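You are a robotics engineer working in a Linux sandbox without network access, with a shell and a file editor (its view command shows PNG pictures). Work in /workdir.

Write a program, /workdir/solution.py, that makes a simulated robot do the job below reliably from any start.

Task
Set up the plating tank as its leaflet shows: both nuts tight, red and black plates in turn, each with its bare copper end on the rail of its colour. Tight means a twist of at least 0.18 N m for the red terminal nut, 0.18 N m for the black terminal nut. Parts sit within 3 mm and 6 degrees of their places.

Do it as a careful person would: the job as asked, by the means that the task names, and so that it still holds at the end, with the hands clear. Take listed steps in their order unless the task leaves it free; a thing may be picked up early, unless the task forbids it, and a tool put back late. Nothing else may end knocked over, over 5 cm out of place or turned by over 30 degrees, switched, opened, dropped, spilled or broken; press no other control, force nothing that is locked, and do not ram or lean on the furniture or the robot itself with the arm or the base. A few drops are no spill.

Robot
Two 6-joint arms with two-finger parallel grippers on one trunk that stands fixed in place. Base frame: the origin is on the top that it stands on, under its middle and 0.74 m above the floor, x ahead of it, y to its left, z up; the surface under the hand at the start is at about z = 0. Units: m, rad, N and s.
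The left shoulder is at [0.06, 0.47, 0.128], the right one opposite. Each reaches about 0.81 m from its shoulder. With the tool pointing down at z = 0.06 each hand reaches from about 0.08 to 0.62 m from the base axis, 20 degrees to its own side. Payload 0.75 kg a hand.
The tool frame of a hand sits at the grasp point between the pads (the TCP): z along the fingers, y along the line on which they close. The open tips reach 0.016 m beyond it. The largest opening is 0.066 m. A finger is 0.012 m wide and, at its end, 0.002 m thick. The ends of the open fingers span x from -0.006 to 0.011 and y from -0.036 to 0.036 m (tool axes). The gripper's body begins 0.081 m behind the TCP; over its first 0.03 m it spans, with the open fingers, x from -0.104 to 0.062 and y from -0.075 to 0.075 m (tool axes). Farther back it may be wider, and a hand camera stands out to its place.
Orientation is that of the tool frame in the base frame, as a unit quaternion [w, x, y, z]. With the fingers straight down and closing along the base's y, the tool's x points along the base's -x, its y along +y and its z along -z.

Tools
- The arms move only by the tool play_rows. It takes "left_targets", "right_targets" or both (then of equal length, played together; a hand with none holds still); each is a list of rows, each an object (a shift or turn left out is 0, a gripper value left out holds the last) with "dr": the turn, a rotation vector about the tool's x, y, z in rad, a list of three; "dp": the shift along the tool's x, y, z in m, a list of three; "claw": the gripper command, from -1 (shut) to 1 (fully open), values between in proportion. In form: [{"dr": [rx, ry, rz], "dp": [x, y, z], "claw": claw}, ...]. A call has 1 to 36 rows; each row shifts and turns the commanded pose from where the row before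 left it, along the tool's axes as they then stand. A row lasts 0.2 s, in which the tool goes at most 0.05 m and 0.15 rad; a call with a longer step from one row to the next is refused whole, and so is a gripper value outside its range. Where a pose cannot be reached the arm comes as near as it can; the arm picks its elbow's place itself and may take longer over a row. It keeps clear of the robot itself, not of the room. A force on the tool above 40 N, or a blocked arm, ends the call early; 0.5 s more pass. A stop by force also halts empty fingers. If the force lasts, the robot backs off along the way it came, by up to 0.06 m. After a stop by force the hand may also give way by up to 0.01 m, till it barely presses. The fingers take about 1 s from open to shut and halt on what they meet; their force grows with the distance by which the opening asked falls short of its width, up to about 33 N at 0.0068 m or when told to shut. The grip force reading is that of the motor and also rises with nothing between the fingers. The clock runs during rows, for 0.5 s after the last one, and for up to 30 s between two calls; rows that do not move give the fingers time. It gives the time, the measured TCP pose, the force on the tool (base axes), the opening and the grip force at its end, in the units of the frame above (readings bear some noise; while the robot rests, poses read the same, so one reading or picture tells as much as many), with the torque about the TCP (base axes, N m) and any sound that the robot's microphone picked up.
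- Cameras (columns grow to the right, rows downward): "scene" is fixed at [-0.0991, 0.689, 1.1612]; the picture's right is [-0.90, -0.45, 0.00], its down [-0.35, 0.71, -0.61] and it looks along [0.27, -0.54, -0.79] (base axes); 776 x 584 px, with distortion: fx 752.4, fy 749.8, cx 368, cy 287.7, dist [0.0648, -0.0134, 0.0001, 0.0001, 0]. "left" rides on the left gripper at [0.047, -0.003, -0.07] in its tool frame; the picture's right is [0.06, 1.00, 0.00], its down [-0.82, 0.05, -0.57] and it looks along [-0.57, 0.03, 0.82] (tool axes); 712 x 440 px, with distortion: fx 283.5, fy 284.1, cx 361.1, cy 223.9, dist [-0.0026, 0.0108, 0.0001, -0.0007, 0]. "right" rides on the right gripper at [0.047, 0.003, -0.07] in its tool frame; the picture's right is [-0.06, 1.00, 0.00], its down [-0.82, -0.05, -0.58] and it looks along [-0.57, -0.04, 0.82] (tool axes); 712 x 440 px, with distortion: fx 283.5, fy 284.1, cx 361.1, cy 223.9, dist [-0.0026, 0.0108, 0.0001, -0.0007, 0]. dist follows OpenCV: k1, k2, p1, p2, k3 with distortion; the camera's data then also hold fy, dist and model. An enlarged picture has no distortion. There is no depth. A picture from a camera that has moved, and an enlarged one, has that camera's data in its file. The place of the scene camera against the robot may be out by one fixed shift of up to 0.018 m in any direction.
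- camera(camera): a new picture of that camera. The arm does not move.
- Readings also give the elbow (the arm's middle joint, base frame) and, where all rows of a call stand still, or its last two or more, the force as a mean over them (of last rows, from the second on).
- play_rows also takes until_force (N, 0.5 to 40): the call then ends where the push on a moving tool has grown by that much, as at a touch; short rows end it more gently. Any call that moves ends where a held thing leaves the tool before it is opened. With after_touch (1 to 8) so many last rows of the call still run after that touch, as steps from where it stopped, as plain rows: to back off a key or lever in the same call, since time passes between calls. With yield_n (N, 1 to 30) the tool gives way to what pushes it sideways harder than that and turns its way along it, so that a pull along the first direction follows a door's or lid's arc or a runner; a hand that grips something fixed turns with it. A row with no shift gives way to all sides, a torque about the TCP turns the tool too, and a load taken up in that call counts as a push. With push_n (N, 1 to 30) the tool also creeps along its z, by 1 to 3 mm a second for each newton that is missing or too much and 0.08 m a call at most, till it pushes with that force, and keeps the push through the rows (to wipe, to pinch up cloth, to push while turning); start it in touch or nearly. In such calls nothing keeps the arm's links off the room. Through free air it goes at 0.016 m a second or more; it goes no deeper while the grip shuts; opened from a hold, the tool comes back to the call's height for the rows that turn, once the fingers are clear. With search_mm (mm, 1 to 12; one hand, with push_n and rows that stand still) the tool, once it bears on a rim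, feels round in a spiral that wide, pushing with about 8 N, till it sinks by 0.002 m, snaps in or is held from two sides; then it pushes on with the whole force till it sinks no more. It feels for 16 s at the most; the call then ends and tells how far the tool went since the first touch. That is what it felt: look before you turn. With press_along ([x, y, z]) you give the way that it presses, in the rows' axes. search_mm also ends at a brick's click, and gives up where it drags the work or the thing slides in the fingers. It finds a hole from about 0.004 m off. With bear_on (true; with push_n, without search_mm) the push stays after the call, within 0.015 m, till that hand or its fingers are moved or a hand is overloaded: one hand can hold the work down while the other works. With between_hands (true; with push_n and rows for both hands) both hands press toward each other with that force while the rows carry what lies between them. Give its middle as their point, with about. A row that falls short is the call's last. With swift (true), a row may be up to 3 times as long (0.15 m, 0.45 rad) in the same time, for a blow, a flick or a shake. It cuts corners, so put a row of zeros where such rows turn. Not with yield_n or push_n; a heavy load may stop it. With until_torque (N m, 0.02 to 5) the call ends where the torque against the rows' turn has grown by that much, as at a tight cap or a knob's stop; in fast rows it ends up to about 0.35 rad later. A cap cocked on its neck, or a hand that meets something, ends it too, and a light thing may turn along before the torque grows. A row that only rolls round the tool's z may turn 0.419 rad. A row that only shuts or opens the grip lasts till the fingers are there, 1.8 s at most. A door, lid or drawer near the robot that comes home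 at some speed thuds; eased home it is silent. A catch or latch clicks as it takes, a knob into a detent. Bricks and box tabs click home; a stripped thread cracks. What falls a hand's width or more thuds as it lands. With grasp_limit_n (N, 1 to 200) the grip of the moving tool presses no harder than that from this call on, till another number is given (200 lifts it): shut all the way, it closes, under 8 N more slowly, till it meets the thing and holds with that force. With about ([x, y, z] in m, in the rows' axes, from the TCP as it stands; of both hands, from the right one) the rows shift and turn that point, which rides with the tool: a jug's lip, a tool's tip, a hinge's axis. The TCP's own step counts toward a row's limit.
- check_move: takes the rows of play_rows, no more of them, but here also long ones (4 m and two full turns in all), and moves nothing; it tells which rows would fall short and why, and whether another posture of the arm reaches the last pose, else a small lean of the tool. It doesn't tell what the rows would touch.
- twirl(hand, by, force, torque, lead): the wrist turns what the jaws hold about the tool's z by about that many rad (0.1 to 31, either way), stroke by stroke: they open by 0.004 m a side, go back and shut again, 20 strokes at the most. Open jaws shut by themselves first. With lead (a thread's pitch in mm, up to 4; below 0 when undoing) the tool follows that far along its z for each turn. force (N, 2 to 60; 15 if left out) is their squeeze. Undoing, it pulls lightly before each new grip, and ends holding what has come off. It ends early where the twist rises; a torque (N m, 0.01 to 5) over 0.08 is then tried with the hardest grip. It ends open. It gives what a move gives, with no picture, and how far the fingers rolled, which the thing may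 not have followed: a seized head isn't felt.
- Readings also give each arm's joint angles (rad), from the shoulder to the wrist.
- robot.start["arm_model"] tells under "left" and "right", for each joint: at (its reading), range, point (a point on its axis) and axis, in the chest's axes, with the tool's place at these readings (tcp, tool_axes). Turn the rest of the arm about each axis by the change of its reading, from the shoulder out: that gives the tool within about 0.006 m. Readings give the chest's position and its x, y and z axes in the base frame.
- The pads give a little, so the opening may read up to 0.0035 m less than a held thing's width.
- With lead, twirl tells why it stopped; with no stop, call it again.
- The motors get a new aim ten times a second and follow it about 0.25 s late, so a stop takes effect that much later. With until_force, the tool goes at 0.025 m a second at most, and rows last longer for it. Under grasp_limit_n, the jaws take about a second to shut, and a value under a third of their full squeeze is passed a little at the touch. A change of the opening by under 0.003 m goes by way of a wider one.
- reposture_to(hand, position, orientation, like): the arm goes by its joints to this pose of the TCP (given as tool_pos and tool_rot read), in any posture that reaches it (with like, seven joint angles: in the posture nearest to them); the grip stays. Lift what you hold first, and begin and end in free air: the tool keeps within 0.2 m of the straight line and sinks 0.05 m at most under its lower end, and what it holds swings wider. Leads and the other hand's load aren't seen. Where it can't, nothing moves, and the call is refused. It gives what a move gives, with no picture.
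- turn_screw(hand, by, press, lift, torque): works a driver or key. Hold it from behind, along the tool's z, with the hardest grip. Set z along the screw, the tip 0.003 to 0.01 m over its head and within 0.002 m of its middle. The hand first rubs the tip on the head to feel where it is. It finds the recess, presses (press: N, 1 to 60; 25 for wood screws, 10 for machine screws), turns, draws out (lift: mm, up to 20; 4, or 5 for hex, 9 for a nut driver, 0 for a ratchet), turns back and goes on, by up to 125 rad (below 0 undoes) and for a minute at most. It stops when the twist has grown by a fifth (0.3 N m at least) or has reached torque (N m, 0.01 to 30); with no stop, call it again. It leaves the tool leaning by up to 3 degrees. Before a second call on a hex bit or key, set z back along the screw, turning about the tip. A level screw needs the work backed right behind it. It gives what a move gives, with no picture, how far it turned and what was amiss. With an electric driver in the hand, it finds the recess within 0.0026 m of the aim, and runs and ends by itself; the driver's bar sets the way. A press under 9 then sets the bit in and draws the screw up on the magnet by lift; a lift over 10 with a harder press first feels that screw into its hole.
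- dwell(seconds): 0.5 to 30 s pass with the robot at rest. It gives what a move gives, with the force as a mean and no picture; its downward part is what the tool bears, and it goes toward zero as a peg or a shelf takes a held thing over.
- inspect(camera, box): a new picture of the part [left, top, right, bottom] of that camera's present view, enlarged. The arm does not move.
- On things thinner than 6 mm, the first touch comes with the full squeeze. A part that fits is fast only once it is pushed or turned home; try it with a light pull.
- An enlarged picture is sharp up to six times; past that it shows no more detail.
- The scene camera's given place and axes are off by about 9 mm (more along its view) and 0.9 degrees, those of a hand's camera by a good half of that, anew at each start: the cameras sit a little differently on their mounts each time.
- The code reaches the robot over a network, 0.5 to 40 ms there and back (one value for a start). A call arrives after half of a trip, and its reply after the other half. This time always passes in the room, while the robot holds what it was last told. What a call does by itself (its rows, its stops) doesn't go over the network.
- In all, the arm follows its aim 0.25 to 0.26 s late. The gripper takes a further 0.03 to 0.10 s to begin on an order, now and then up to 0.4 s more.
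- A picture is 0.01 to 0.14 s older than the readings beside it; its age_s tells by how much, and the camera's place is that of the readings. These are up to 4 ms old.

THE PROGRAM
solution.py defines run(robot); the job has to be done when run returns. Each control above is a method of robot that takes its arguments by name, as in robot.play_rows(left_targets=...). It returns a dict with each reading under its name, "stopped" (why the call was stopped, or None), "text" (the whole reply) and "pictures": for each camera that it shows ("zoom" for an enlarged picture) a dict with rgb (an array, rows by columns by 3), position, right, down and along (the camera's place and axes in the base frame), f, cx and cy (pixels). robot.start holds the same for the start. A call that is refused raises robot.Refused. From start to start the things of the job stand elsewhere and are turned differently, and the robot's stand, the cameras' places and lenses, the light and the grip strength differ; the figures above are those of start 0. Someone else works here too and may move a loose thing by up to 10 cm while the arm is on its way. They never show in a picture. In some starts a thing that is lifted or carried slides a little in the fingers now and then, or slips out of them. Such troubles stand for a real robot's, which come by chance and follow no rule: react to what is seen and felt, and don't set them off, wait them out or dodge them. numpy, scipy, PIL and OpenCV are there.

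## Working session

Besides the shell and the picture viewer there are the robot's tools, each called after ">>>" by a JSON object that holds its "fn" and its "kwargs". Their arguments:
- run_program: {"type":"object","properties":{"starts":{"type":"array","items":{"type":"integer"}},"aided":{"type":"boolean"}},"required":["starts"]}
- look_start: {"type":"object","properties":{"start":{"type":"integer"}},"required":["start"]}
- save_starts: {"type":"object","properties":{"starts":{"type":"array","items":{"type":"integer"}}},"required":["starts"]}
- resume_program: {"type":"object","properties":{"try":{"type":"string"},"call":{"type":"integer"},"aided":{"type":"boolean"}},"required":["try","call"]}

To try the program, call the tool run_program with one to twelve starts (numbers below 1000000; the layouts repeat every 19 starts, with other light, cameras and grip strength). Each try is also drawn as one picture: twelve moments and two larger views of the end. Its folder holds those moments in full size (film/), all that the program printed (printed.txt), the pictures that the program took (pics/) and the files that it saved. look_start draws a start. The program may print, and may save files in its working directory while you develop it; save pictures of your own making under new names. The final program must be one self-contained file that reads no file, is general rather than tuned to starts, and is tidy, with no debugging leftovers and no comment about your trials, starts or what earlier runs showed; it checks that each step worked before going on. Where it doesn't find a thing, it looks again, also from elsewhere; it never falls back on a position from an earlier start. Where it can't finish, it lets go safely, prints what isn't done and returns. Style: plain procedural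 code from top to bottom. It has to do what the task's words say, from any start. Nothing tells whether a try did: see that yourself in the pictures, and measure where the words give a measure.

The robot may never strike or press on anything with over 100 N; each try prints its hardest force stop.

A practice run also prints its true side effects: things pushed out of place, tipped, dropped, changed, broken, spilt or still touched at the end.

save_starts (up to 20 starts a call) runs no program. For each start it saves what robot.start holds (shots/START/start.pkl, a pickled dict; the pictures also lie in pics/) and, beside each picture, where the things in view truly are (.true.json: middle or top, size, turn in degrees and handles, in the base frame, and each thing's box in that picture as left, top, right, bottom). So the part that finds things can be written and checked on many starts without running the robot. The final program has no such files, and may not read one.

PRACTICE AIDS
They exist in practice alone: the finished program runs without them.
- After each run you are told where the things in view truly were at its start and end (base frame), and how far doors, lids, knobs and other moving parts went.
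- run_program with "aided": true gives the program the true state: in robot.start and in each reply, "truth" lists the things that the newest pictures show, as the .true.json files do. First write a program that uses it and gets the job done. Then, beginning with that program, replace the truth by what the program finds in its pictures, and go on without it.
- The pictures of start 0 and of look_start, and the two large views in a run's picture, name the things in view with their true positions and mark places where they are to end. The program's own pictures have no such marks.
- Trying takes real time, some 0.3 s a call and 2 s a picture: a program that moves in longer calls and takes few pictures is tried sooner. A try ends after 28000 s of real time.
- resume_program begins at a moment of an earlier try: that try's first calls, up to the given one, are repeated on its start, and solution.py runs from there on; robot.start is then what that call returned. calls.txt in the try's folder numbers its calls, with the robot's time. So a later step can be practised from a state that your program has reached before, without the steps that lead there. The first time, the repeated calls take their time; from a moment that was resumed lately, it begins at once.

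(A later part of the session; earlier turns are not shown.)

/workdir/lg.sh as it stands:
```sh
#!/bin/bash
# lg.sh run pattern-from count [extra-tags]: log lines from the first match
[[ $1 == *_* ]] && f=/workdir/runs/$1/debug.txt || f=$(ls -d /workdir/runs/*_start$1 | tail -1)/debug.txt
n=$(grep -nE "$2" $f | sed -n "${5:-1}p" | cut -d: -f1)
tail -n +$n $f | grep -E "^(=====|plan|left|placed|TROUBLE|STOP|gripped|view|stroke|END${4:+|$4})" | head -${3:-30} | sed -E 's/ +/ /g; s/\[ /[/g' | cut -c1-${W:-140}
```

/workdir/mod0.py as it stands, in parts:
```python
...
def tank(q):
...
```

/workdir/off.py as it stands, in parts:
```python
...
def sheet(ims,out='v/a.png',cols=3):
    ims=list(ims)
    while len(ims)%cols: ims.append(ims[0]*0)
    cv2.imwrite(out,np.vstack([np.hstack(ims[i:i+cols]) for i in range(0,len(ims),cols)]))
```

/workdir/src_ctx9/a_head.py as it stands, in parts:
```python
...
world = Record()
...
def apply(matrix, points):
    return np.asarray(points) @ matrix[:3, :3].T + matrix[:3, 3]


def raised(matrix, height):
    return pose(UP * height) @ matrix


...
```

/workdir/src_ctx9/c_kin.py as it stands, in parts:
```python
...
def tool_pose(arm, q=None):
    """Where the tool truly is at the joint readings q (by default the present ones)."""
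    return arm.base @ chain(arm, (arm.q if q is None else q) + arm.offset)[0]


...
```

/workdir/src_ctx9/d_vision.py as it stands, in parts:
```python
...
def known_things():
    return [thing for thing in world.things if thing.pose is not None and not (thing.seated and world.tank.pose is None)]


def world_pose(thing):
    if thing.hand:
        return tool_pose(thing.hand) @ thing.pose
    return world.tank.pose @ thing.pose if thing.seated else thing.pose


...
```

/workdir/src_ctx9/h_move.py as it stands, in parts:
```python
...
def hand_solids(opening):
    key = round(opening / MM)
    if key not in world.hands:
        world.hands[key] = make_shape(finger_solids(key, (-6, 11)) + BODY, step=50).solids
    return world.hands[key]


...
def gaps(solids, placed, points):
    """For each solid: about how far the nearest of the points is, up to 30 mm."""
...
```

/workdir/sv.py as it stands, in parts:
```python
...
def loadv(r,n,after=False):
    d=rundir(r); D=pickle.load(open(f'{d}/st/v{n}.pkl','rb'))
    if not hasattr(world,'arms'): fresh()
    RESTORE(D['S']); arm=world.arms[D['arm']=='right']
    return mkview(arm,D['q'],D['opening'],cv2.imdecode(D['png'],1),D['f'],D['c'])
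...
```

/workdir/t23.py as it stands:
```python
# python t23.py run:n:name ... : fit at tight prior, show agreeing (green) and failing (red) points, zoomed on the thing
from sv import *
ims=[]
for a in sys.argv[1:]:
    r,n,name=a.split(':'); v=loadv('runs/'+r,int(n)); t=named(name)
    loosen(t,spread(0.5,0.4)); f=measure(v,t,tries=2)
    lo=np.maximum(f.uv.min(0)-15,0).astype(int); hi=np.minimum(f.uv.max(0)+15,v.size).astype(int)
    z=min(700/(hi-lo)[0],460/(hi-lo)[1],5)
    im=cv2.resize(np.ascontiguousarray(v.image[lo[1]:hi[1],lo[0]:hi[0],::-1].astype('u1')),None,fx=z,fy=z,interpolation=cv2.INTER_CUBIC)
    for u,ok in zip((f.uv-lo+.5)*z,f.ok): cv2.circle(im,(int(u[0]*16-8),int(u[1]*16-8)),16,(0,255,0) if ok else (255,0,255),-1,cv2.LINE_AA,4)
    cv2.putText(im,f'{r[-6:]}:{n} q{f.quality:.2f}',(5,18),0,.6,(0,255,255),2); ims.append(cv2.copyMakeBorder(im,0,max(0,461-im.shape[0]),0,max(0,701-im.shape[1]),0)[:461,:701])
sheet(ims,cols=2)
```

```bash
cd /workdir && sed -n '826,872p;976,997p;1136,1149p' runs/029_start173/debug.txt | cut -c1-200
```

```text
turn 10 140.0 -20.0 1.58 24.8 [103.5  50.2  33.9]
follow left [ 6.6  0.1 -0.1 -6.7  1.7  8.4] [-1.  1. -1.  1.  1. -1.] [  0.3 -11.8  22.3  -2.5  -9.1   4.5]
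turn 20 150.0 -10.0 1.52 24.8 [103.2  51.   33.8]
follow left [ 6.6  3.9 -7.7 -4.9 10.3 11.8] [-1.  1. -1.  1.  1. -1.] [  0.3 -11.8  22.3  -2.5  -9.1   4.5]
turn 24 200.0 40.0 0.66 24.8 [103.3  51.   33.7]
follow left [ 0.6 -3.5  4.9 -2.8  2.   8. ] [ 1. -1.  1.  1. -1. -1.] [  0.3 -11.8  22.3  -2.5  -9.1   4.5]
follow left [ 0.3  0.6  1.7  0.1 -4.1 -1.8] [ 1.  1. -1. -1.  1.  1.] [ -0.1  -9.7  19.3  -0.8 -10.3  -0.3]
view 56 left call 379 [471.   35.6 129.7]
sight tank 0 0.75 0.3 0.35 4.19 [-0.   0.5 -0.  -0.3 -0.6  2.9] [0. 0. 0. 2. 2. 3.]
sight red nut 0 0.42 0.03 0.05 0.65 [-0.   0.4 -0.  -2.5 -0.6  0.3] [ 0.  0.  1. 10. 10. 10.]
stroke red nut 24.57 -3.39 [103.9  50.2   7.6] []
follow left [ 0.8  2.4 -5.6  2.3  9.7 -3.9] [ 0. -1.  1.  0.  1.  1.] [ -0.1  -9.7  19.3  -0.8 -10.3  -0.3]
follow left [ 0.2  1.8 -3.   2.4 -2.2 -1.9] [-1. -1.  1. -1. -1.  1.] [ -0.6 -11.1  22.7  -2.2 -16.1   2.1]
follow left [-0.3 -2.2  4.9  0.9 -5.9  1.1] [ 0. -1.  1. -1.  1.  1.] [ -0.7 -12.2  24.5  -3.6 -14.8   3.2]
settle 3 0.4
gripped red nut 24.3 25.6 [ 0.3  0.3  0.4 -0.   0.2  1.2] 32.6
follow left [ 2.4  0.2  1.  -7.6 -4.7  9.8] [-1. -1.  1.  1. -1. -1.] [ -0.5 -10.8  21.5  -4.2 -11.3   2.6]
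turn 10 120.0 -40.0 0.31 24.3 [101.8  51.2  33.9]
follow left [  4.3  -2.8   5.2 -10.4  -7.3  10. ] [-1.  1. -1.  1.  1. -1.] [ -0.5 -10.8  21.5  -4.2 -11.3   2.6]
turn 20 160.0 0.0 0.39 24.3 [102.4  52.1  33.8]
follow left [  5.6  -1.8   1.9 -13.8  -1.8  11.9] [-1.  1. -1.  1.  1. -1.] [ -0.5 -10.8  21.5  -4.2 -11.3   2.6]
turn 24 200.0 40.0 0.32 24.3 [102.7  52.2  33.8]
follow left [ 0.1  0.3 -3.1 -7.9  3.6  7.9] [ 0.  0.  0.  1. -1. -1.] [ -0.5 -10.8  21.5  -4.2 -11.3   2.6]
follow left [ 0.3  8.3 -9.6  2.4  3.8 -6.9] [ 1.  1. -1. -1.  1.  1.] [ -0.6 -11.   23.4   0.5 -13.5  -2.2]
view 57 left call 390 [471.   35.6 128.2]
sight tank 0 0.8 0.32 0.37 2.53 [-0.2  0.2 -0.1 -0.5 -0.   3.1] [0. 0. 0. 2. 2. 3.]
sight red nut 0 0.48 0.04 0.06 0.33 [-0.1  0.2 -0.2 -1.8 -1.   0.2] [ 0.  0.  1. 10. 10. 10.]
stroke red nut 26.25 -3.8 [103.9  50.1   7.2] []
follow left [  0.2  10.3 -14.    0.    6.1  -6.6] [ 0. -1.  1. -1. -1.  1.] [ -0.6 -11.   23.4   0.5 -13.5  -2.2]
follow left [-0.2 -3.1  4.1  2.9 -3.6 -6.6] [ 0. -1.  1.  0. -1.  1.] [ -0.7 -17.2  31.8   0.5 -17.1   1.8]
follow left [ 0.  -1.8  2.1  3.   2.7 -2.6] [ 0.  1. -1. -1.  1.  1.] [ -0.5 -15.3  29.3  -1.2 -15.    5.7]
follow left [-0.2  1.6 -3.3 -0.1  4.6  0.4] [ 0.  1. -1. -1. -1.  1.] [ -0.6 -14.3  28.1  -3.  -16.6   7.3]
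settle 4 0.39
gripped red nut 24.3 25.6 [-1.  -0.   0.5 -1.6  0.2 -1.6] 32.7
follow left [  3.1  -5.7  11.8  -6.  -14.5  10.2] [-1. -1.  1.  1. -1. -1.] [ -0.5 -15.2  30.1  -2.9 -19.4   7. ]
turn 10 90.0 -70.0 0.99 24.2 [102.9  50.4  34.2]
follow left [  3.1  -9.7  17.4  -4.4 -12.4   6.6] [-1.  1. -1.  1.  1. -1.] [ -0.5 -15.2  30.1  -2.9 -19.4   7. ]
turn 20 150.0 -10.0 1.6 24.2 [102.7  52.2  34.1]
follow left [ 5.  -3.6  5.3 -8.2  0.6 15.8] [-1.  1. -1.  1.  1. -1.] [ -0.5 -15.2  30.1  -2.9 -19.4   7. ]
turn 25 180.0 20.0 0.68 24.2 [103.   52.   33.7]
follow left [ 0.9  6.8 -7.8 -6.3  0.6 12.2] [-1. -1.  1.  1.  0. -1.] [ -0.5 -15.2  30.1  -2.9 -19.4   7. ]
follow left [ -2.4  -7.4  14.5   7.1 -10.5  -8.6] [ 1.  1. -1. -1.  1.  1.] [ -1.  -19.3  34.7   0.9 -19.7  -0.3]
view 58 left call 402 [470.3  37.6 129.2]
sight tank 0 0.76 0.3 0.36 10.79 [-0.2  0.8 -0.  -0.3  0.   5.2] [0. 0. 0. 2. 2. 3.]
sight red nut 0 0.29 0.02 0.04 1.4 [ 0.   0.5  0.1 -3.4 -0.3  0.5] [ 0.  0.  1. 10. 10. 10.]
TROUBLE the red nut is off its stud
follow left [ 0.5 -8.2 15.8  1.7 -6.   1.6] [ 0.  1. -1.  1.  1. -1.] [ -1.  -19.3  34.7   0.9 -19.7  -0.3]
===== red nut on stud call 450 t 793.4 cpu 64.12
follow left [ 0.8  2.5 -4.2 -3.3  4.   5.8] [-1. -1.  1.  1. -1. -1.] [-0.7 -1.4  4.1 -4.8 -4.6  6. ]
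turn 1 170.0 10.0 0.22 24.9 [101.3  50.5  32.1]
follow left [ 1.3  3.1 -4.9 -5.   4.2  8.4] [-1. -1.  1.  1. -1. -1.] [-0.7 -1.4  4.1 -4.8 -4.6  6. ]
turn 2 190.0 30.0 0.21 24.9 [101.4  50.6  32. ]
follow left [ 2.2 -1.9  5.5 -8.1 -6.3  9.7] [-1. -1.  1.  1. -1. -1.] [-0.7 -1.4  4.1 -4.8 -4.6  6. ]
turn 3 170.0 10.0 0.16 24.9 [101.3  50.6  31.9]
follow left [ 2.1 -2.6  6.6 -7.9 -8.3  9.6] [-1. -1.  1.  1. -1. -1.] [-0.7 -1.4  4.1 -4.8 -4.6  6. ]
turn 4 170.0 10.0 0.2 24.9 [101.3  50.7  32. ]
follow left [ 1.6 -3.7  7.9 -8.2 -9.9 10.1] [-1. -1.  1.  1. -1. -1.] [-0.7 -1.4  4.1 -4.8 -4.6  6. ]
turn 5 130.0 -30.0 0.42 24.9 [101.4  51.2  32.2]
follow left [  1.3  -5.1  10.3  -8.  -13.1  10.9] [-1. -1.  1.  1. -1. -1.] [-0.7 -1.4  4.1 -4.8 -4.6  6. ]
turn 6 150.0 -10.0 0.48 24.9 [101.5  51.4  32.3]
follow left [  1.3  -4.5   9.8  -6.9 -12.4  13. ] [-1. -1.  1.  1. -1. -1.] [-0.7 -1.4  4.1 -4.8 -4.6  6. ]
turn 7 150.0 -10.0 0.25 24.9 [101.3  51.5  32. ]
follow left [-1.   1.5  3.1 -1.  -0.2  6.9] [ 1.  1. -1.  1.  1. -1.] [-0.7 -1.4  4.1 -4.8 -4.6  6. ]
follow left [-0.4  1.5  1.2 -1.1 -1.6  0.9] [ 1.  1. -1. -1.  1.  1.] [-0.1 -2.3  2.2 -4.2 -4.5  1.8]
view 72 left call 461 [471.4  39.1 132.5]
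sight tank 0 0.76 0.3 0.35 5.9 [ 0.2  1.   0.1  1.1 -4.2  0.6] [1. 1. 1. 4. 3. 4.]
sight red nut 0 0.25 0.02 0.04 1.73 [-0.3  0.2 -0.8 -1.4 -2.   0.3] [ 0.  0.  1. 10. 10. 10.]
TROUBLE the red nut is off its stud
follow left [ 0.2 -6.5 15.   1.2 -8.4  6.8] [ 0.  1. -1.  1.  1. -1.] [-0.1 -2.3  2.2 -4.2 -4.5  1.8]
gripped red nut 24.8 25.6 [-0.3  0.2 -0.1  0.8  4.8  2.3] 33.0
follow left [ 0.5  3.1 -6.1  0.2  5.3 -2.4] [-1. -1.  1.  1. -1. -1.] [ 0.3 -4.1  3.  -0.6  0.9  0.5]
turn 10 140.0 -20.0 0.51 24.8 [102.3  50.5  34.5]
follow left [ 0.5  1.7 -3.5 -1.4  8.1 -2.1] [-1.  1. -1.  1.  1. -1.] [ 0.3 -4.1  3.  -0.6  0.9  0.5]
turn 20 170.0 10.0 1.19 24.8 [102.3  52.2  34.3]
follow left [ 0.8  0.8 -1.8 -2.5  7.3  1.7] [-1.  1. -1.  1.  1. -1.] [ 0.3 -4.1  3.  -0.6  0.9  0.5]
turn 25 170.0 10.0 0.36 24.8 [102.8  52.6  34.4]
follow left [-0.2  5.5 -5.8  0.8  3.7 -0.9] [ 0. -1.  1.  0. -1.  1.] [ 0.3 -4.1  3.  -0.6  0.9  0.5]
follow left [-1.1 -2.7  4.4  3.3 -0.5  0.4] [ 1.  1. -1. -1.  1.  1.] [ 0.4 -7.4  6.5 -1.1 -1.3  1.1]
view 88 left call 539 [470.3  40.3 129.2]
sight tank 0 0.68 0.27 0.33 10.41 [-0.1  0.9 -0.   0.4 -1.8  3.8] [0. 0. 0. 3. 2. 3.]
sight red nut 0 0.07 0.01 0.02 0.69 [ 0.   0.4 -0.1 -2.8  0.3  0.3] [ 0.  0.  1. 10. 10. 10.]
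TROUBLE the red nut is off its stud
follow left [ 0.8 -4.3  6.3  6.  -0.   5.4] [ 0.  1. -1.  1.  1. -1.] [ 0.4 -7.4  6.5 -1.1 -1.3  1.1]
```

```bash
cd /workdir && export OMP_NUM_THREADS=1 OPENBLAS_NUM_THREADS=1 && python t23.py "029_start173:45:red nut" "029_start173:56:red nut" "029_start173:58:red nut" "029_start173:88:red nut" && cp v/a.png v/b.png && python sv.py runs/029_start173 58 88 && cat off.py | head -40
```

```text
# offline harness
import pickle,sys,time,glob,numpy as np
np.set_printoptions(precision=4, suppress=True, linewidth=200)
VERB=set()
def DEBUG(tag,*a):
    if tag in VERB: print(tag,*[np.round(x,3) if not isinstance(x,str) else x for x in a])
for f in sorted(glob.glob('/workdir/src/[a-y]_*.py')): exec(compile(open(f).read(),f,'exec'))
from dev import truth
from scipy.spatial.transform import Rotation as Rot
TN={'tank':'plating tank','sparger':'air sparger','red rail':'red bus rail','black rail':'black bus rail','red nut':'red terminal nut','black nut':'black terminal nut','heater':'immersion heater','probe':'reference probe','thermometer':'stem thermometer'}
MID={'tank':[0,0,-.0415],'sparger':[0,0,.061],'rail':[0,0,.0065],'nut':[0,0,.0085],'probe':[0,0,.045],'plate':[0,0,-.0208]}
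def truths(s):
    import re
    return TR[s%19]
def middle(t): return apply(world_pose(t),MID[t.kind])
def terr(t,T):
    n=TN.get(t.name) or ('anode plate' if 'red' in t.name else 'cathode plate')
    c=[np.array(x['centre']) for x in T if x['name']==n]
    if t.pose is None: return 'MISSING'
    if not c: return 'notruth'
    e=min((middle(t)-x for x in c),key=norm)*1000
    return '%d,%d,%d'%tuple(e.round())
def mkview(arm,q,opening,im,f,c): return Record(arm=arm,q=q,image=im.astype('f4'),size=np.array(im.shape[1::-1]),f=f,centre=np.array(c),maps={},fingers=make_shape(finger_solids(opening/MM),step=2))
def load_new(d):
    D=pickle.load(open(d+'/data.pkl','rb')); set_up(Record(start=D['start']))
    return [mkview(world.arms[v[0]=='right'],*v[1:]) for v in D['views']]
def load_survey(s):
    D=pickle.load(open(f'/workdir/survey/{s}.pkl','rb'))
    L=pickle.load(open(glob.glob(f'/workdir/runs/01[01]_start{s}/log.pkl')[0],'rb'))
    set_up(Record(start=L[0][2])); V=[]
    for h,tag,p,r in D:
        arm=world.arms[h=='right']; arm.opening=r[h+'_gripper_width']; axes=np.array([p['right'],p['down'],p['along']]).T; V.append(mkview(arm,nominal_joints(arm,pose(p['position'],cv2.Rodrigues(cv2.Rodrigues(axes)[0])[0])@inv(arm.eye)),arm.opening,p['rgb'],p['f'],(p['cx'],p['cy'])))
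    return V
def overlay(view,things=None,z=1):
    im=np.ascontiguousarray(view.image[:,:,::-1].astype('u1')); im=cv2.resize(im,None,fx=z,fy=z,interpolation=cv2.INTER_CUBIC)
    for t in [None]+[t for t in (things or world.things) if t.pose is not None and (t.hand is None or t.hand is view.arm)]:
        sh=view.fingers if t is None else t.shape; M=expect(view,t)[0]; i=outline(view,sh,M,scenery(view,t) if t else [])[0]
        for u in pixels(view,apply(M,sh.points[i])): cv2.circle(im,(int((u[0]+.5)*z*16-8),int((u[1]+.5)*z*16-8)),10,(0,255,0) if t else (255,255,0),-1,cv2.LINE_AA,4)
    return im
def sheet(ims,out='v/a.png',cols=3):
```

View /workdir/v/b.png

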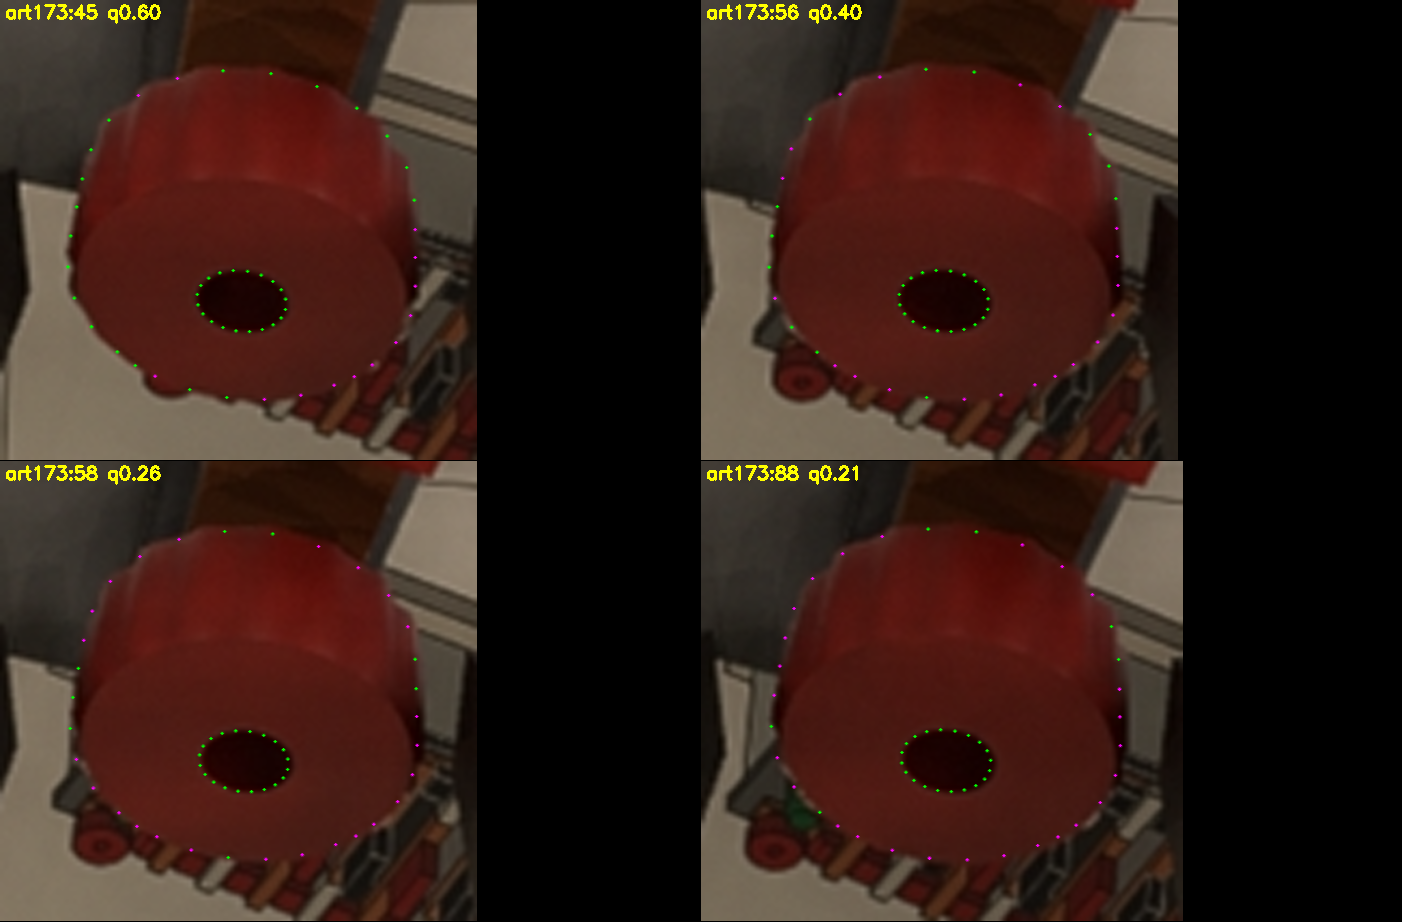

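```bash
cd /workdir && sed -n '1296,1345p' runs/029_start173/debug.txt | grep -v follow | cut -c1-170; echo; W=150 ./lg.sh 029_start182 '===== sparger' 75 'lower|line_up|slid|sight sparger' | tail -62
```

```text
gripped black nut 24.4 25.6 [ 0.3  0.8  0.1 -2.   3.3  0.4] 32.9
view 110 right call 627 [149.8  14.6 178.3]
sight black nut 0 0.95 0.06 0.07 0.22 [-0.2  0.1  0.5  3.1 -4.4 -0.1] [ 1.  1.  2. 27. 27. 11.]
slid [-0.3  0.1 -0.6  0.7 -8.6 -0.2]
view 111 right call 629 [455.3 -59.5 175.8]
sight black nut 0 0.91 0.06 0.07 12.59 [-1.  -0.8 -1.4  2.7 -2.  -0. ] [ 1.  1.  1. 19. 19. 11.]
slid [  1.    0.1   0.2   0.1 -11.4  -0. ]
sight tank 0 0.71 1.16 1.19 42.21 [-0.6  0.5 -3.  24.3 -3.7 -1. ] [1. 1. 1. 5. 5. 5.]
sight tank 1 0.71 1.16 1.19 34.92 [-0.6  0.5 -3.1 25.1 -4.7 -1.2] [ 2.  2.  2.  6.  5. 10.]
sight tank 2 0.7 1.14 1.17 15.77 [-0.7  0.6 -3.2 26.4 -5.7 -1.3] [ 5.  5.  2.  8.  8. 27.]
settle 0 0.84
view 112 right call 631 [450.  -57.4 156.9]
sight black nut 0 1.0 0.06 0.08 2.52 [-0.1 -0.1 -1.  -8.1  7.5  0. ] [ 1.  1.  1. 19. 19. 12.]
slid [ 1.   0.1  1.   0.5  0.1 -0.2]
sight tank 0 0.76 1.02 1.05 4.07 [ 0.   0.7 -0.6  6.  -2.5 -0.7] [1. 1. 1. 4. 4. 5.]
settle 1 0.51
view 113 right call 634 [449.9 -57.1 140.2]
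sight black nut 0 0.9 0.05 0.07 0.57 [ 0.   0.2 -0.4 -2.1  3.  -0. ] [ 1.  1.  1. 17. 18. 12.]
slid [ 0.9  0.1  1.4 -0.2  3.7  0. ]
sight tank 0 0.8 0.9 0.92 4.16 [-0.3  0.4 -0.7  4.4 -0.7  0.5] [1. 1. 1. 3. 3. 4.]
line_up black nut 8.0 0.52
lower 7.67 [-0.8  0.5  2.4]
lower 3.83 [-1.1  0.1  6.2]
left black nut 6.52 [ -0.2   1.    6.6  -3.  -13.6   2.4]
settle 1 0.18
view 114 right call 641 [449.5 -57.2 140.5]
sight black nut 0 0.9 0.05 0.07 0.24 [ 0.1  0.2 -0.3  0.3  0.3 -0. ] [ 1.  1.  1. 16. 16. 12.]
slid [ 0.8  0.1  1.7 -0.6  3.6  0.2]
sight tank 0 0.8 0.91 0.93 1.8 [ 0.1  0.1 -0.3  2.9 -2.1  0.2] [1. 1. 0. 3. 3. 4.]
line_up black nut 8.0 0.23
lower 7.67 [-0.4 -0.   2. ]
lower 3.83 [-0.4  0.1  5.6]
lower 0.0 [-0.6  1.6  8.9]
left black nut 5.37 [  0.9   1.6   6.    1.9 -15.7  -1. ]

sight sparger 2 0.77 1.01 1.01 0.07 [-0.2 -0.1 -0.4 -0.8 0.4 -1. ] [5. 5. 1. 14. 14. 53.]
lower 25.54 [0.8 0.1 0. ]
lower 21.89 [-0.8 -0.4 0.2]
lower 18.25 [-0.6 0.3 0.2]
lower 14.6 [-0.2 -0.5 -0.3]
lower 10.95 [-0.5 0.5 -0.4]
lower 7.3 [-0.2 -0.4 -0.1]
lower 3.65 [-0.3 0.1 -0.2]
lower 0.0 [-0. -0.3 0. ]
gripped sparger 12.9 14.0 [-0.4 0.1 -0.1 -1. -5.1 4.9] 21.3
view 15 left call 57 [174.5 266. 265.1]
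sight sparger 0 0.98 1.2 1.2 0.46 [-0.4 -0.3 -0.5 -0.3 -0.6 -1.5] [1. 5. 2. 37. 12. 36.]
slid [0.3 -0.2 0.4 0.2 4.7 -3.3]
view 16 left call 59 [226.1 86.2 264.3]
sight sparger 0 0.97 0.85 0.85 0.39 [-0.3 0.1 -0.1 2.2 -0.5 0.1] [1. 2. 1. 12. 5. 12.]
slid [0.1 -0.2 0.5 0.2 6.6 -3.2]
view 17 left call 67 [226.1 85.6 214. ]
sight sparger 0 0.95 0.95 0.95 0.26 [-0.3 -0.1 -0.2 -0.8 0.7 0.2] [1. 2. 1. 11. 4. 11.]
slid [0.2 -0.3 0.6 0.7 5.7 -3.3]
line_up sparger 83.0 0.31
lower 71.05 [-0.3 -0.1 -0.9]
lower 67.11 [0.2 0.4 0.4]
lower 63.16 [0.1 0.2 0.3]
lower 59.21 [-0. -0.4 -0.2]
lower 55.26 [-0.8 -0.1 0.5]
lower 51.32 [-0.5 0.2 1. ]
lower 47.37 [-0.2 -0.4 -0.5]
lower 43.42 [0.2 0.2 -0.3]
lower 39.47 [0. -0.2 -0.7]
lower 35.53 [0.7 -0.2 -0.3]
lower 31.58 [0.6 -0.7 2. ]
lower 27.63 [0.7 0.3 -1.3]
lower 23.68 [-0.2 -0.6 -0.7]
lower 19.74 [0.1 1.7 -0.1]
lower 15.79 [0.2 -0. -1.5]
lower 11.84 [-0.1 -0.3 1.5]
lower 7.89 [0.5 0.2 -0.6]
lower 3.95 [0.4 0.7 0.8]
lower 0.0 [-0.2 -0. -0.2]
view 18 left call 88 [226. 85.7 138.8]
sight sparger 0 0.78 0.97 0.97 0.56 [-0.3 0. -0.3 0.9 2. 0.3] [1. 2. 1. 11. 4. 11.]
sight sparger 1 0.78 0.97 0.97 0.01 [-0.3 0. -0.3 0.8 2.2 0.2] [3. 10. 3. 70. 30. 70.]
sight sparger 2 0.78 0.97 0.97 0.0 [-0.3 0. -0.3 0.8 2.2 0.2] [8. 30. 8. 211. 69. 209.]
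slid [0.1 -0.3 0.7 2.1 6.4 -3.1]
line_up sparger 8.0 1.04
view 19 left call 93 [226. 85.6 140. ]
sight sparger 0 0.86 1.06 1.06 0.18 [-0.2 -0. -0.1 0.1 1. 0.3] [1. 2. 1. 11. 4. 11.]
slid [0.1 -0.3 0.8 2.5 6.4 -3.3]
line_up sparger 8.0 0.49
lower 5.67 [-0.4 -1.6 -0.2]
lower 2.83 [0.3 -1. -0.6]
lower 0.0 [0.4 -0.9 1. ]
lower 0 [0. -0.1 1. ]
lower 0 [0. 0.1 0.8]
left sparger 0.33 [-0.4 0.4 -0. 1.2 0.3 -0.6]
view 20 left call 102 [226.4 87.2 190.7]
sight sparger 0 0.76 1.08 1.08 11.3 [2.8 -0.2 2.5 -1. -31.1 -1.6] [1. 1. 1. 27. 27. 27.]
sight sparger 1 0.76 1.08 1.08 3.61 [2.8 -0.2 2.6 -1.3 -30.5 -1.6] [2. 2. 2. 32. 32. 32.]
sight sparger 2 0.76 1.08 1.08 0.82 [2.8 -0.2 2.6 -1.2 -30.7 -1.7] [5. 5. 5. 59. 59. 59.]
placed sparger 1.59 1.71 [1.6 0.2 1.8 0.2 -29.8 -2.2]
===== black rail call 103 t 201.4 cpu 36.4
plan black rail left 0 0 2.46 direct
```

```bash
cd /workdir && export OMP_NUM_THREADS=1 OPENBLAS_NUM_THREADS=1 && python sv.py runs/029_start182 19 20 runs/029_start173 113 114
```

```text
(no output)
```

View /workdir/v/a.png

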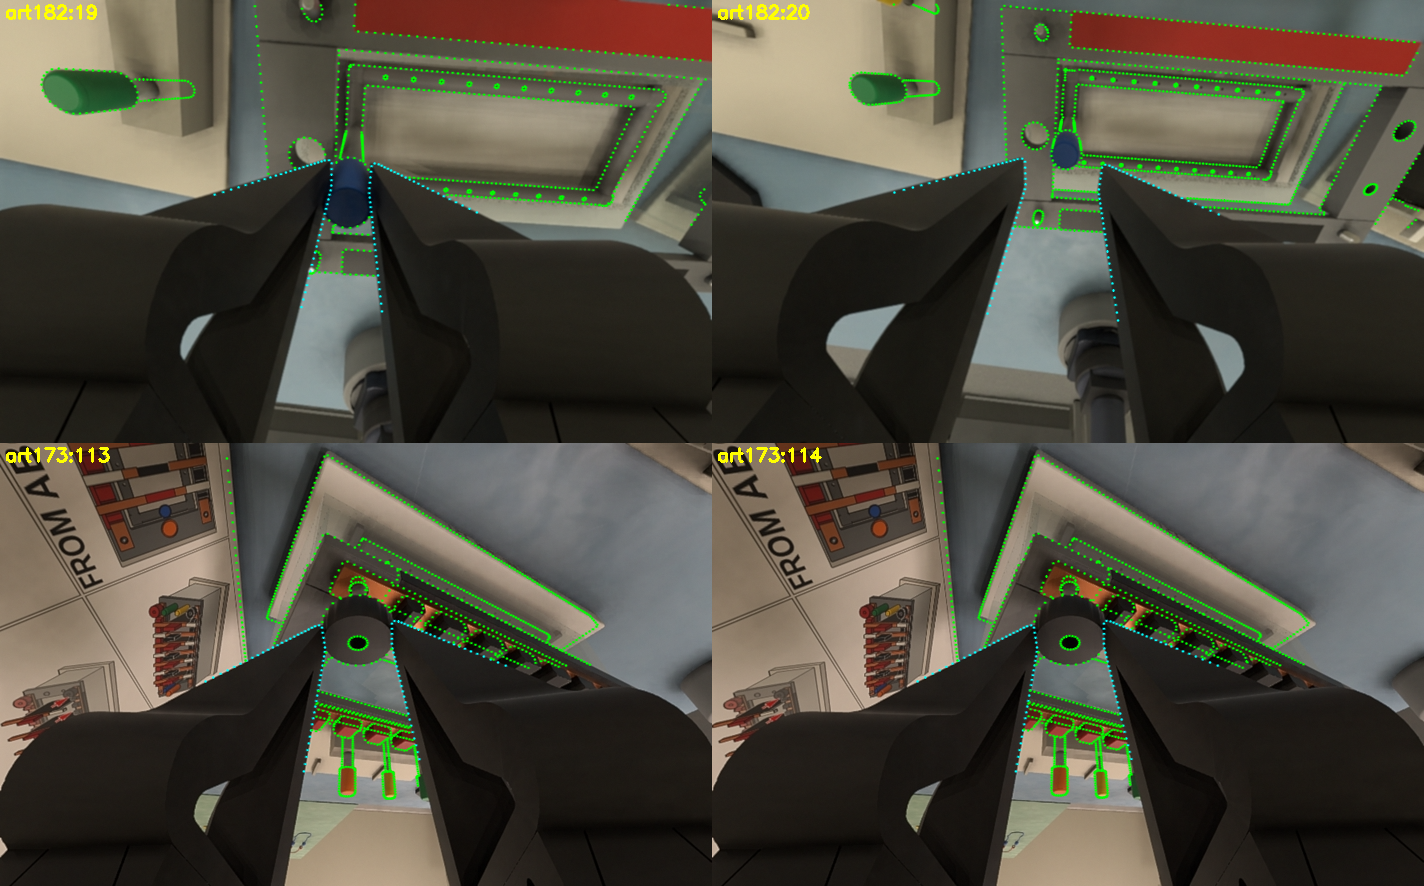

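```bash
cd /workdir && export OMP_NUM_THREADS=1 OPENBLAS_NUM_THREADS=1 && cat > t38.py <<'E'
# python t38.py run:n:x0,y0,x1,y1 ... raw crops
from sv import *
ims=[]
for a in sys.argv[1:]:
    r,n,b=a.split(':'); v=loadv('runs/'+r,int(n)); x0,y0,x1,y1=map(int,b.split(','))
    z=min(700/(x1-x0),440/(y1-y0)); im=v.image[y0:y1,x0:x1,::-1]; im=np.clip(im*230/np.percentile(im,99),0,255).astype('u1')
    im=cv2.resize(im,None,fx=z,fy=z,interpolation=cv2.INTER_CUBIC); cv2.putText(im,f'{r[-6:]}:{n}',(5,18),0,.6,(0,255,255),2)
    ims.append(cv2.copyMakeBorder(im,0,max(0,441-im.shape[0]),0,max(0,701-im.shape[1]),0)[:441,:701])
sheet(ims,cols=2)
E
python t38.py 029_start182:17:320,20,712,260 029_start182:20:320,20,660,230 029_start182:10:100,100,614,440 029_start182:11:100,100,614,440; grep -E "^left sparger|^placed sparger" runs/02[2479]_*/debug.txt | cut -c6-120 | awk '{printf "%s\n",$0}' | grep placed
```

```text
022_start114/debug.txt:placed sparger 2.26 0.14 [-0.5  2.1  0.4 -2.1  1.  -0.9]
022_start115/debug.txt:placed sparger 0.91 0.24 [-0.2 -0.8  0.1 -0.7  1.8  3.8]
022_start116/debug.txt:placed sparger 0.24 0.2 [ 0.1  0.1  0.1  1.7  2.9 -0.9]
022_start117/debug.txt:placed sparger 0.57 0.27 [ 0.6 -0.2 -0.2 -4.7 -1.  -0.6]
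022_start118/debug.txt:placed sparger 1.0 0.3 [ 0.  -1.1  0.  -4.4  1.8  2.1]
022_start119/debug.txt:placed sparger 2.29 0.67 [-1.2  2.3 -0.3 10.7  3.6  3.1]
022_start120/debug.txt:placed sparger 2.42 0.42 [ 0.2  2.5 -0.3  6.8  2.2 -1.5]
022_start121/debug.txt:placed sparger 1.03 0.4 [0.9 0.6 0.2 6.5 2.  1.9]
022_start122/debug.txt:placed sparger 0.69 0.3 [ 0.4 -0.1  0.4  4.8  2.   1. ]
022_start123/debug.txt:placed sparger 2.29 0.39 [-1.5 -1.2 -1.2  0.3 -2.8 -6.1]
022_start124/debug.txt:placed sparger 1.36 0.18 [-0.   1.4 -0.3  2.6  1.4  1.3]
022_start125/debug.txt:placed sparger 1.07 0.16 [0.8 0.7 0.1 2.3 1.5 0.1]
024_start126/debug.txt:placed sparger 0.45 0.21 [ 0.3  0.2  0.1 -0.5  3.4 -1.3]
024_start127/debug.txt:placed sparger 1.33 0.08 [ 1.3  0.1  0.1  0.2 -0.7 -1.3]
024_start128/debug.txt:placed sparger 0.95 0.24 [-0.8 -0.6 -0.2 -3.9  0.9  0.9]
024_start129/debug.txt:placed sparger 0.55 0.1 [-0.4 -0.1 -0.4  0.9  0.7  1.2]
024_start130/debug.txt:placed sparger 1.24 0.21 [ 0.1 -1.   0.8  1.  -1.1 -3.3]
024_start131/debug.txt:placed sparger 0.96 0.37 [-0.7 -0.7 -0.3  2.   2.5 -5.5]
024_start133/debug.txt:placed sparger 1.07 0.27 [ 1.1  0.2 -0.2  4.1 -0.3 -2.4]
024_start135/debug.txt:placed sparger 1.55 0.19 [-1.2  1.  -0.2  0.3  1.6 -2.9]
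024_start138/debug.txt:placed sparger 1.27 0.29 [-0.3  1.2 -0.5 -0.3  2.4  4.4]
024_start143/debug.txt:placed sparger 0.78 0.16 [ 0.7  0.1 -0.1  0.8  1.5  2.1]
027_start152/debug.txt:placed sparger 2.07 0.27 [ 0.7 -2.  -0.4 -2.4 -0.4 -4. ]
027_start152/debug.txt:placed sparger 1.21 0.16 [ 1.   0.5 -0.2 -0.3  2.2 -1.7]
027_start153/debug.txt:placed sparger 0.54 0.23 [-0.   0.3 -0.4 -0.3  1.7 -3.6]
027_start154/debug.txt:placed sparger 1.05 0.23 [-0.8  0.7 -0.1  0.7  3.4 -1.8]
027_start155/debug.txt:placed sparger 0.88 0.28 [-0.3 -0.9  0.1  1.5 -0.  -4.7]
027_start157/debug.txt:placed sparger 1.46 0.16 [-0.6 -1.4  0.1  0.9  2.4 -0.8]
027_start158/debug.txt:placed sparger 1.77 0.09 [-0.6  1.7 -0.4  1.   1.   0.6]
027_start159/debug.txt:placed sparger 0.51 0.27 [-0.2  0.5 -0.2  2.4  2.5 -3.2]
027_start160/debug.txt:placed sparger 0.7 0.31 [-0.8  0.1  0.   3.1  4.1 -1.7]
027_start164/debug.txt:placed sparger 1.75 0.14 [-1.7  0.7 -0.2  1.4  2.1 -0.2]
027_start166/debug.txt:placed sparger 1.07 0.41 [ 0.2 -1.3 -0.  -5.5  1.2 -4.3]
027_start169/debug.txt:placed sparger 0.88 0.2 [0.  1.  0.  2.9 2.  0.5]
027_start170/debug.txt:placed sparger 1.57 0.1 [ 0.3 -1.5 -0.4  0.7  1.6 -0.3]
029_start172/debug.txt:placed sparger 0.41 0.25 [-0.1  0.2 -0.3 -4.2  1.3  0.7]
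029_start173/debug.txt:placed sparger 0.5 0.23 [-0.5 -0.2 -0.1 -0.1  3.3  2.3]
029_start175/debug.txt:placed sparger 1.3 0.11 [ 1.1  0.6 -0.1  0.2  0.9 -1.7]
029_start179/debug.txt:placed sparger 0.8 0.46 [ 0.1 -0.7  0.3  2.1  4.4 -6.3]
029_start180/debug.txt:placed sparger 0.66 0.3 [ 0.3 -0.6 -0.2 -1.8 -4.   2.9]
029_start181/debug.txt:placed sparger 0.37 0.07 [-0.1  0.4  0.   1.  -0.3  0.4]
029_start182/debug.txt:placed sparger 1.59 1.71 [  1.6   0.2   1.8   0.2 -29.8  -2.2]
029_start183/debug.txt:placed sparger 0.68 0.14 [ 0.5  0.4 -0.3  2.1  1.2 -0.1]
029_start184/debug.txt:placed sparger 1.52 0.2 [-1.3  0.9  0.3  3.2  1.3  0.4]
029_start186/debug.txt:placed sparger 1.1 0.42 [ 0.4  1.1 -0.3  6.6  3.3 -0.1]
029_start187/debug.txt:placed sparger 0.59 0.32 [ 0.1  0.7 -0.1  3.5  1.3  4.1]
```

View /workdir/v/a.png

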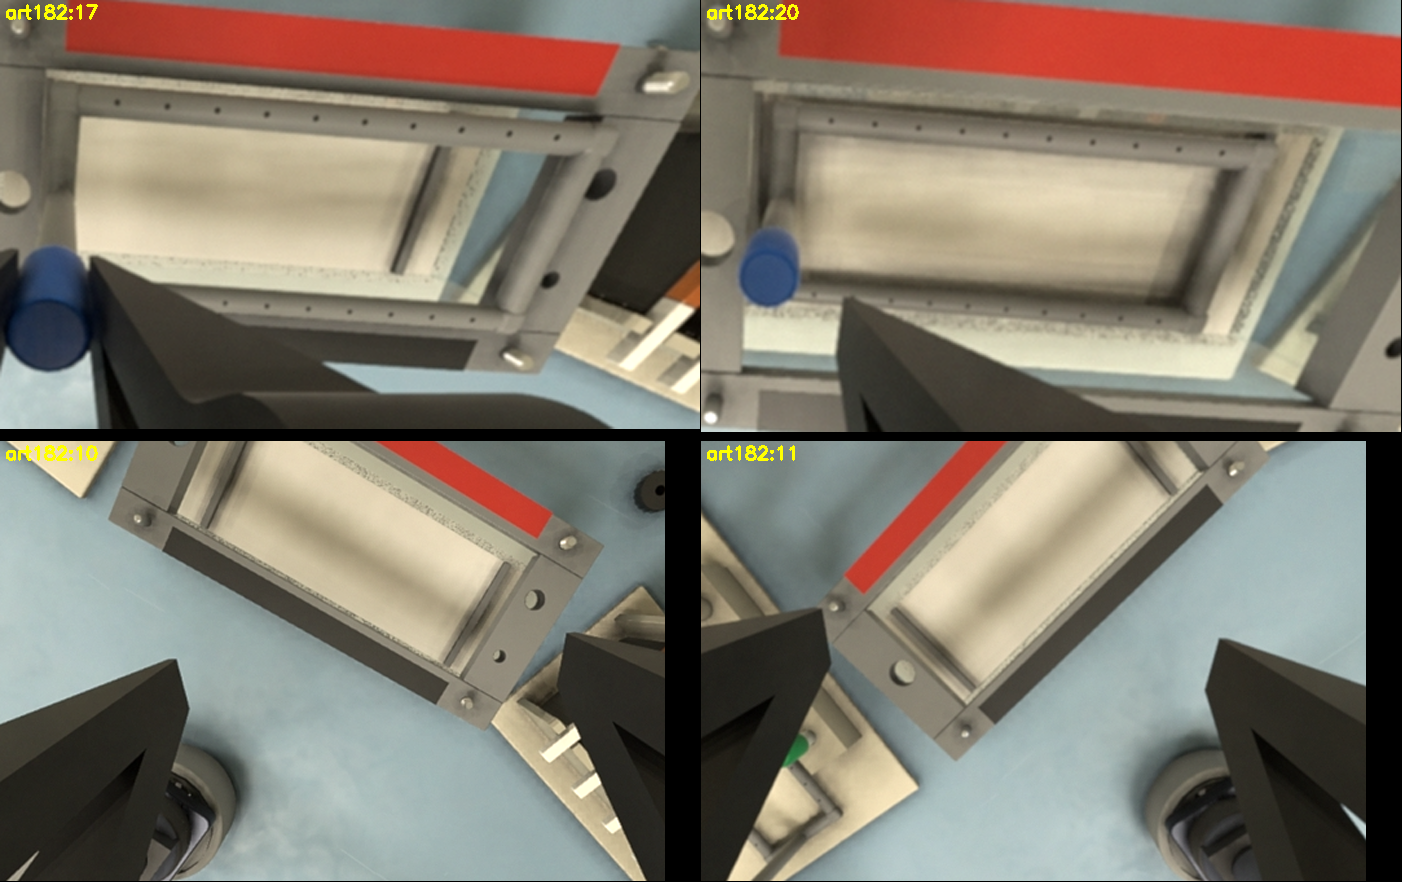

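```bash
cd /workdir && sed -n '1317,1360p' runs/029_start173/debug.txt | grep -E "follow|lower|left|line_up" | cut -c1-170; ls runs/029_start173/film; grep -nE "^ *(63[4-9]|64[0-6])\b" runs/029_start173/calls.txt | cut -c1-250; sed -n 1213,1272p runs/029_start173/debug.txt | grep -E "sight|slid" | tail -8 | cut -c1-150
```

```text
line_up black nut 8.0 0.52
follow right [  1.8   1.5 -11.   -1.1  11.    2.5] [-1. -1.  1.  1. -1. -1.] [ -0.3 -12.3  16.5   4.6  -4.    0.8]
lower 7.67 [-0.8  0.5  2.4]
follow right [  0.5 -16.8  11.1   4.2  -7.3  -2.1] [-1. -1.  1.  0. -1. -1.] [ -1.2 -13.   22.    5.1  -9.5  -0.5]
lower 3.83 [-1.1  0.1  6.2]
left black nut 6.52 [ -0.2   1.    6.6  -3.  -13.6   2.4]
follow right [-0.1 -0.5  3.3 -0.   4.8 -2.3] [ 0.  1. -1.  0.  1.  1.] [ -0.3 -12.3  16.5   4.6  -4.    0.8]
follow right [-0.3 -5.   8.9  3.7 -5.2  1. ] [ 0. -1.  1. -1. -1. -1.] [ -0.2 -12.   14.5   4.6  -6.9   2.2]
follow right [ 0.1  2.8 -6.9 -0.7  5.6  0. ] [ 0.  1. -1. -1.  1.  0.] [-0.1 -8.9  9.2  2.4 -3.7  1.5]
line_up black nut 8.0 0.23
follow right [ 0.2 -4.5  1.6  0.  -0.3  2.4] [ 0. -1.  1.  0. -1. -1.] [ -0.1 -10.7  13.3   2.8  -7.1   1.5]
lower 7.67 [-0.4 -0.   2. ]
follow right [ -0.4 -12.3   4.5   1.9  -3.6   3.8] [ 0.  1.  1.  0. -1. -1.] [-0.3 -8.4 12.5  2.8 -7.   0.3]
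lower 3.83 [-0.4  0.1  5.6]
follow right [  0.1 -14.7  -0.2   7.1  -3.1   2.2] [ 0.  1.  1.  0. -1. -1.] [-0.1 -2.2 10.3  1.8 -5.2 -1.6]
lower 0.0 [-0.6  1.6  8.9]
left black nut 5.37 [  0.9   1.6   6.    1.9 -15.7  -1. ]
follow right [  1.   -1.7   8.4  -1.5 -10.    4. ] [ 0.  1. -1.  0.  1.  1.] [ -0.1 -10.7  13.3   2.8  -7.1   1.5]
follow right [ -1.    5.6 -12.9   1.7   7.6   2.2] [-1.  1.  1. -1. -1. -1.] [-0.7 -9.6  8.3  3.7 -1.1 -0.9]
follow right [-0.5  3.4 -4.6 -0.4  2.3  1.2] [ 1. -1.  1.  0. -1. -1.] [ -0.1 -13.   16.1   2.7  -5.6  -2.2]
line_up black nut 8.0 0.46
follow right [-1.3 -1.7  1.2 -0.9 -1.3  0.3] [-1. -1.  1.  1. -1. -1.] [  0.2 -15.   18.8   3.   -7.   -3. ]
lower 7.67 [ 0.7 -0.6  0.6]
follow right [-1.7 -3.1 -6.   0.9  5.7  3.7] [ 1.  0.  1.  0. -1. -1.] [  0.9 -14.2  18.2   3.4  -6.4  -3.1]
lower 3.83 [ 0.7 -0.7  4.3]
follow right [ -1.6 -11.5  -4.8   0.    4.5  -1.9] [ 1.  1.  1.  0. -1. -1.] [  1.7 -12.6  21.2   2.9  -9.2  -5. ]
lower 0.0 [ 0.7 -0.7  7.9]
left black nut 4.4 [ -1.2  -1.2   4.7  -5.4 -10.5   4.1]
follow right [-0.4 -2.5  1.7 -0.2 -0.3 -3.7] [ 0.  1. -1.  0.  1.  1.] [  0.2 -15.   18.8   3.   -7.   -3. ]
00_0s.png
01_41s.png
02_104s.png
03_179s.png
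04_252s.png
05_393s.png
06_541s.png
07_836s.png
08_981s.png
09_1158s.png
10_1434s.png
11_1615s.png
634:634 1235.3 s inspect
635:635 1236.1 s play_rows
636:636 1236.8 s play_rows
637:637 1237.6 s play_rows
638:638 1238.5 s play_rows
639:639 1239.5 s play_rows
640:640 1240.2 s play_rows
641:641 1240.2 s inspect
642:642 1241.2 s play_rows
643:643 1241.9 s play_rows
644:644 1242.6 s play_rows
645:645 1243.4 s play_rows
646:646 1244.3 s play_rows
slid [ 0.4 -0.1  1.2  0.5 -8.1  0. ]
sight black nut 0 0.98 0.06 0.08 0.03 [0.1 0.  0.1 1.  0.7 0. ] [ 1.  0.  1. 16. 23. 11.]
slid [ 0.5 -0.1  1.2  1.  -9.1 -0. ]
sight black nut 0 1.0 0.06 0.08 0.01 [0.  0.  0.  0.8 0.6 0. ] [ 1.  0.  1. 14. 20. 11.]
slid [  0.5  -0.1   1.1   1.4 -10.   -0.1]
sight black nut 0 0.95 0.06 0.08 0.02 [-0.1  0.  -0.1  0.9  1.4  0. ] [ 1.  0.  1. 14. 18. 12.]
slid [  0.5  -0.1   1.2   1.5 -11.7  -0.1]
sight black nut 0 0.88 0.07 0.09 0.13 [ 0.6 -1.1 -0.2 -5.7  2.6 -0.5] [ 4.  4.  3. 71. 71. 71.]
```

```bash
cd /workdir && export OMP_NUM_THREADS=1 OPENBLAS_NUM_THREADS=1 && cat > t39.py <<'E'
from sv import *
v=loadv('runs/029_start173',114); arm=v.arm; T=tool_pose(arm,v.q); print('q',v.q); print(T)
print('tool in tank',inv(world.tank.pose)@T)
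for t in known_things():
    if t.hand is None:
        P=apply(world_pose(t),t.shape.points); print(t.name,(gaps(hand_solids(arm.opening),raised(T,-0.002),P)*1000).round(1),(world_pose(t)[:3,3]*1000).round())
print(world.leaflet.pose)
print('left',world.arms[0].q, tool_pose(world.arms[0])[:3,3])
E
python t39.py; cat z_res.py; python t38.py 029_start173:114:280,90,460,260 029_start173:113:280,90,460,260; grep -E "^left (red|black) nut" runs/02[479]_*/debug.txt | awk '{print $1,$2,$4}' | sed 's/runs.//; s/.debug.txt:left//' | awk '$3>2' 
```

```text
q [ 0.731   0.7138  0.8061  0.232   1.4822 -1.276 ]
[[ 0.308  -0.9483 -0.0768  0.4495]
 [-0.9087 -0.3172  0.2715 -0.0572]
 [-0.2819 -0.0139 -0.9594  0.1405]
 [ 0.      0.      0.      1.    ]]
tool in tank [[ 0.4974 -0.8569 -0.1356  0.1043]
 [-0.8273 -0.5155  0.2232 -0.0498]
 [-0.2612  0.0011 -0.9653  0.0482]
 [ 0.      0.      0.      1.    ]]
tank [16.4 30.  16.4 30.  30.  30.  30.  30. ] [359.  15.  93.]
red plate 1 [30. 30. 30. 30. 30. 30. 30. 30.] [ 301. -203.   83.]
red plate 2 [30. 30. 30. 30. 30. 30. 30. 30.] [ 306. -139.   83.]
red plate 3 [30. 30. 30. 30. 30. 30. 30. 30.] [ 298. -235.   83.]
red plate 4 [30. 30. 30. 30. 30. 30. 30. 30.] [ 303. -171.   83.]
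black plate 1 [30. 30. 30. 30. 30. 30. 30. 30.] [ 291. -331.   83.]
black plate 2 [30. 30. 30. 30. 30. 30. 30. 30.] [ 296. -267.   83.]
black plate 3 [30. 30. 30. 30. 30. 30. 30. 30.] [ 294. -299.   83.]
sparger [30. 30. 30. 30. 30. 30. 30. 30.] [359.  17.  14.]
red rail [30. 30. 30. 30. 30. 30. 30. 30.] [370.  64.  95.]
black rail [17.5 30.  21.2 30.  30.  30.  30.  30. ] [348. -33.  92.]
heater [30. 30. 30. 30. 30. 30. 30. 30.] [386. 232.   8.]
probe [30. 30. 30. 30. 30. 30. 30. 30.] [281. 234.   7.]
thermometer [30. 30. 30. 30. 30. 30. 30. 30.] [331. 233.   7.]
leaflet [30. 30. 30. 30. 30. 30. 30. 30.] [523.  54.   4.]
red nut [30. 30. 30. 30. 30. 30. 30. 30.] [470.  41. 103.]
[[ 0.867  -0.0232  0.4978  0.523 ]
 [ 0.0181  0.9997  0.015   0.0541]
 [-0.4981 -0.004   0.8671  0.004 ]
 [ 0.      0.      0.      1.    ]]
left [-0.0062 -0.2992  1.4025  0.0005  1.7524  0.    ] [0.3469 0.4765 0.3757]
def resume(robot,run,f):
    c=Counter(robot); c.start=pickle.load(open('/workdir/shots/0/start.pkl','rb')); set_up(c)
    S=pickle.load(open(f'/workdir/runs/{run}/st/{f}.pkl','rb')); RESTORE(S.get('S',S)); take_in(robot.start); DEV.last=robot.start
    return {t.name:t for t in world.things}
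def rd(arm,tag):
    r=DEV.last; n=arm.name
    DEBUG(tag,'t',r['t'],'q5',arm.q[5],'lag',(arm.q[5]-arm.aim[5])*1000,'tool',(inv(world.tank.pose)@tool_pose(arm))[:3,3]*1000,'F',np.array(r[n+'_wrist_force']),'Tz',r[n+'_torque'][2]*1000,'w',arm.opening*1000,'gf',r[n+'_finger_force'],str(r.get('stopped')),*[l for l in r['text'].split('\n') if 'sound' in l or 'hear' in l])
024_start133 red 2.15
024_start138 red 2.13
027_start154 black 3.99
027_start154 black 2.71
027_start154 black 2.86
027_start154 black 4.18
027_start154 black 3.96
027_start154 black 2.68
027_start154 black 2.65
027_start154 black 3.54
027_start154 black 2.65
027_start154 black 3.39
027_start154 black 3.51
027_start154 black 2.35
027_start154 black 2.19
027_start157 red 3.13
027_start157 red 2.34
029_start173 black 6.52
029_start173 black 5.37
029_start173 black 4.4
029_start173 black 5.36
029_start173 black 5.01
029_start182 red 3.96
```

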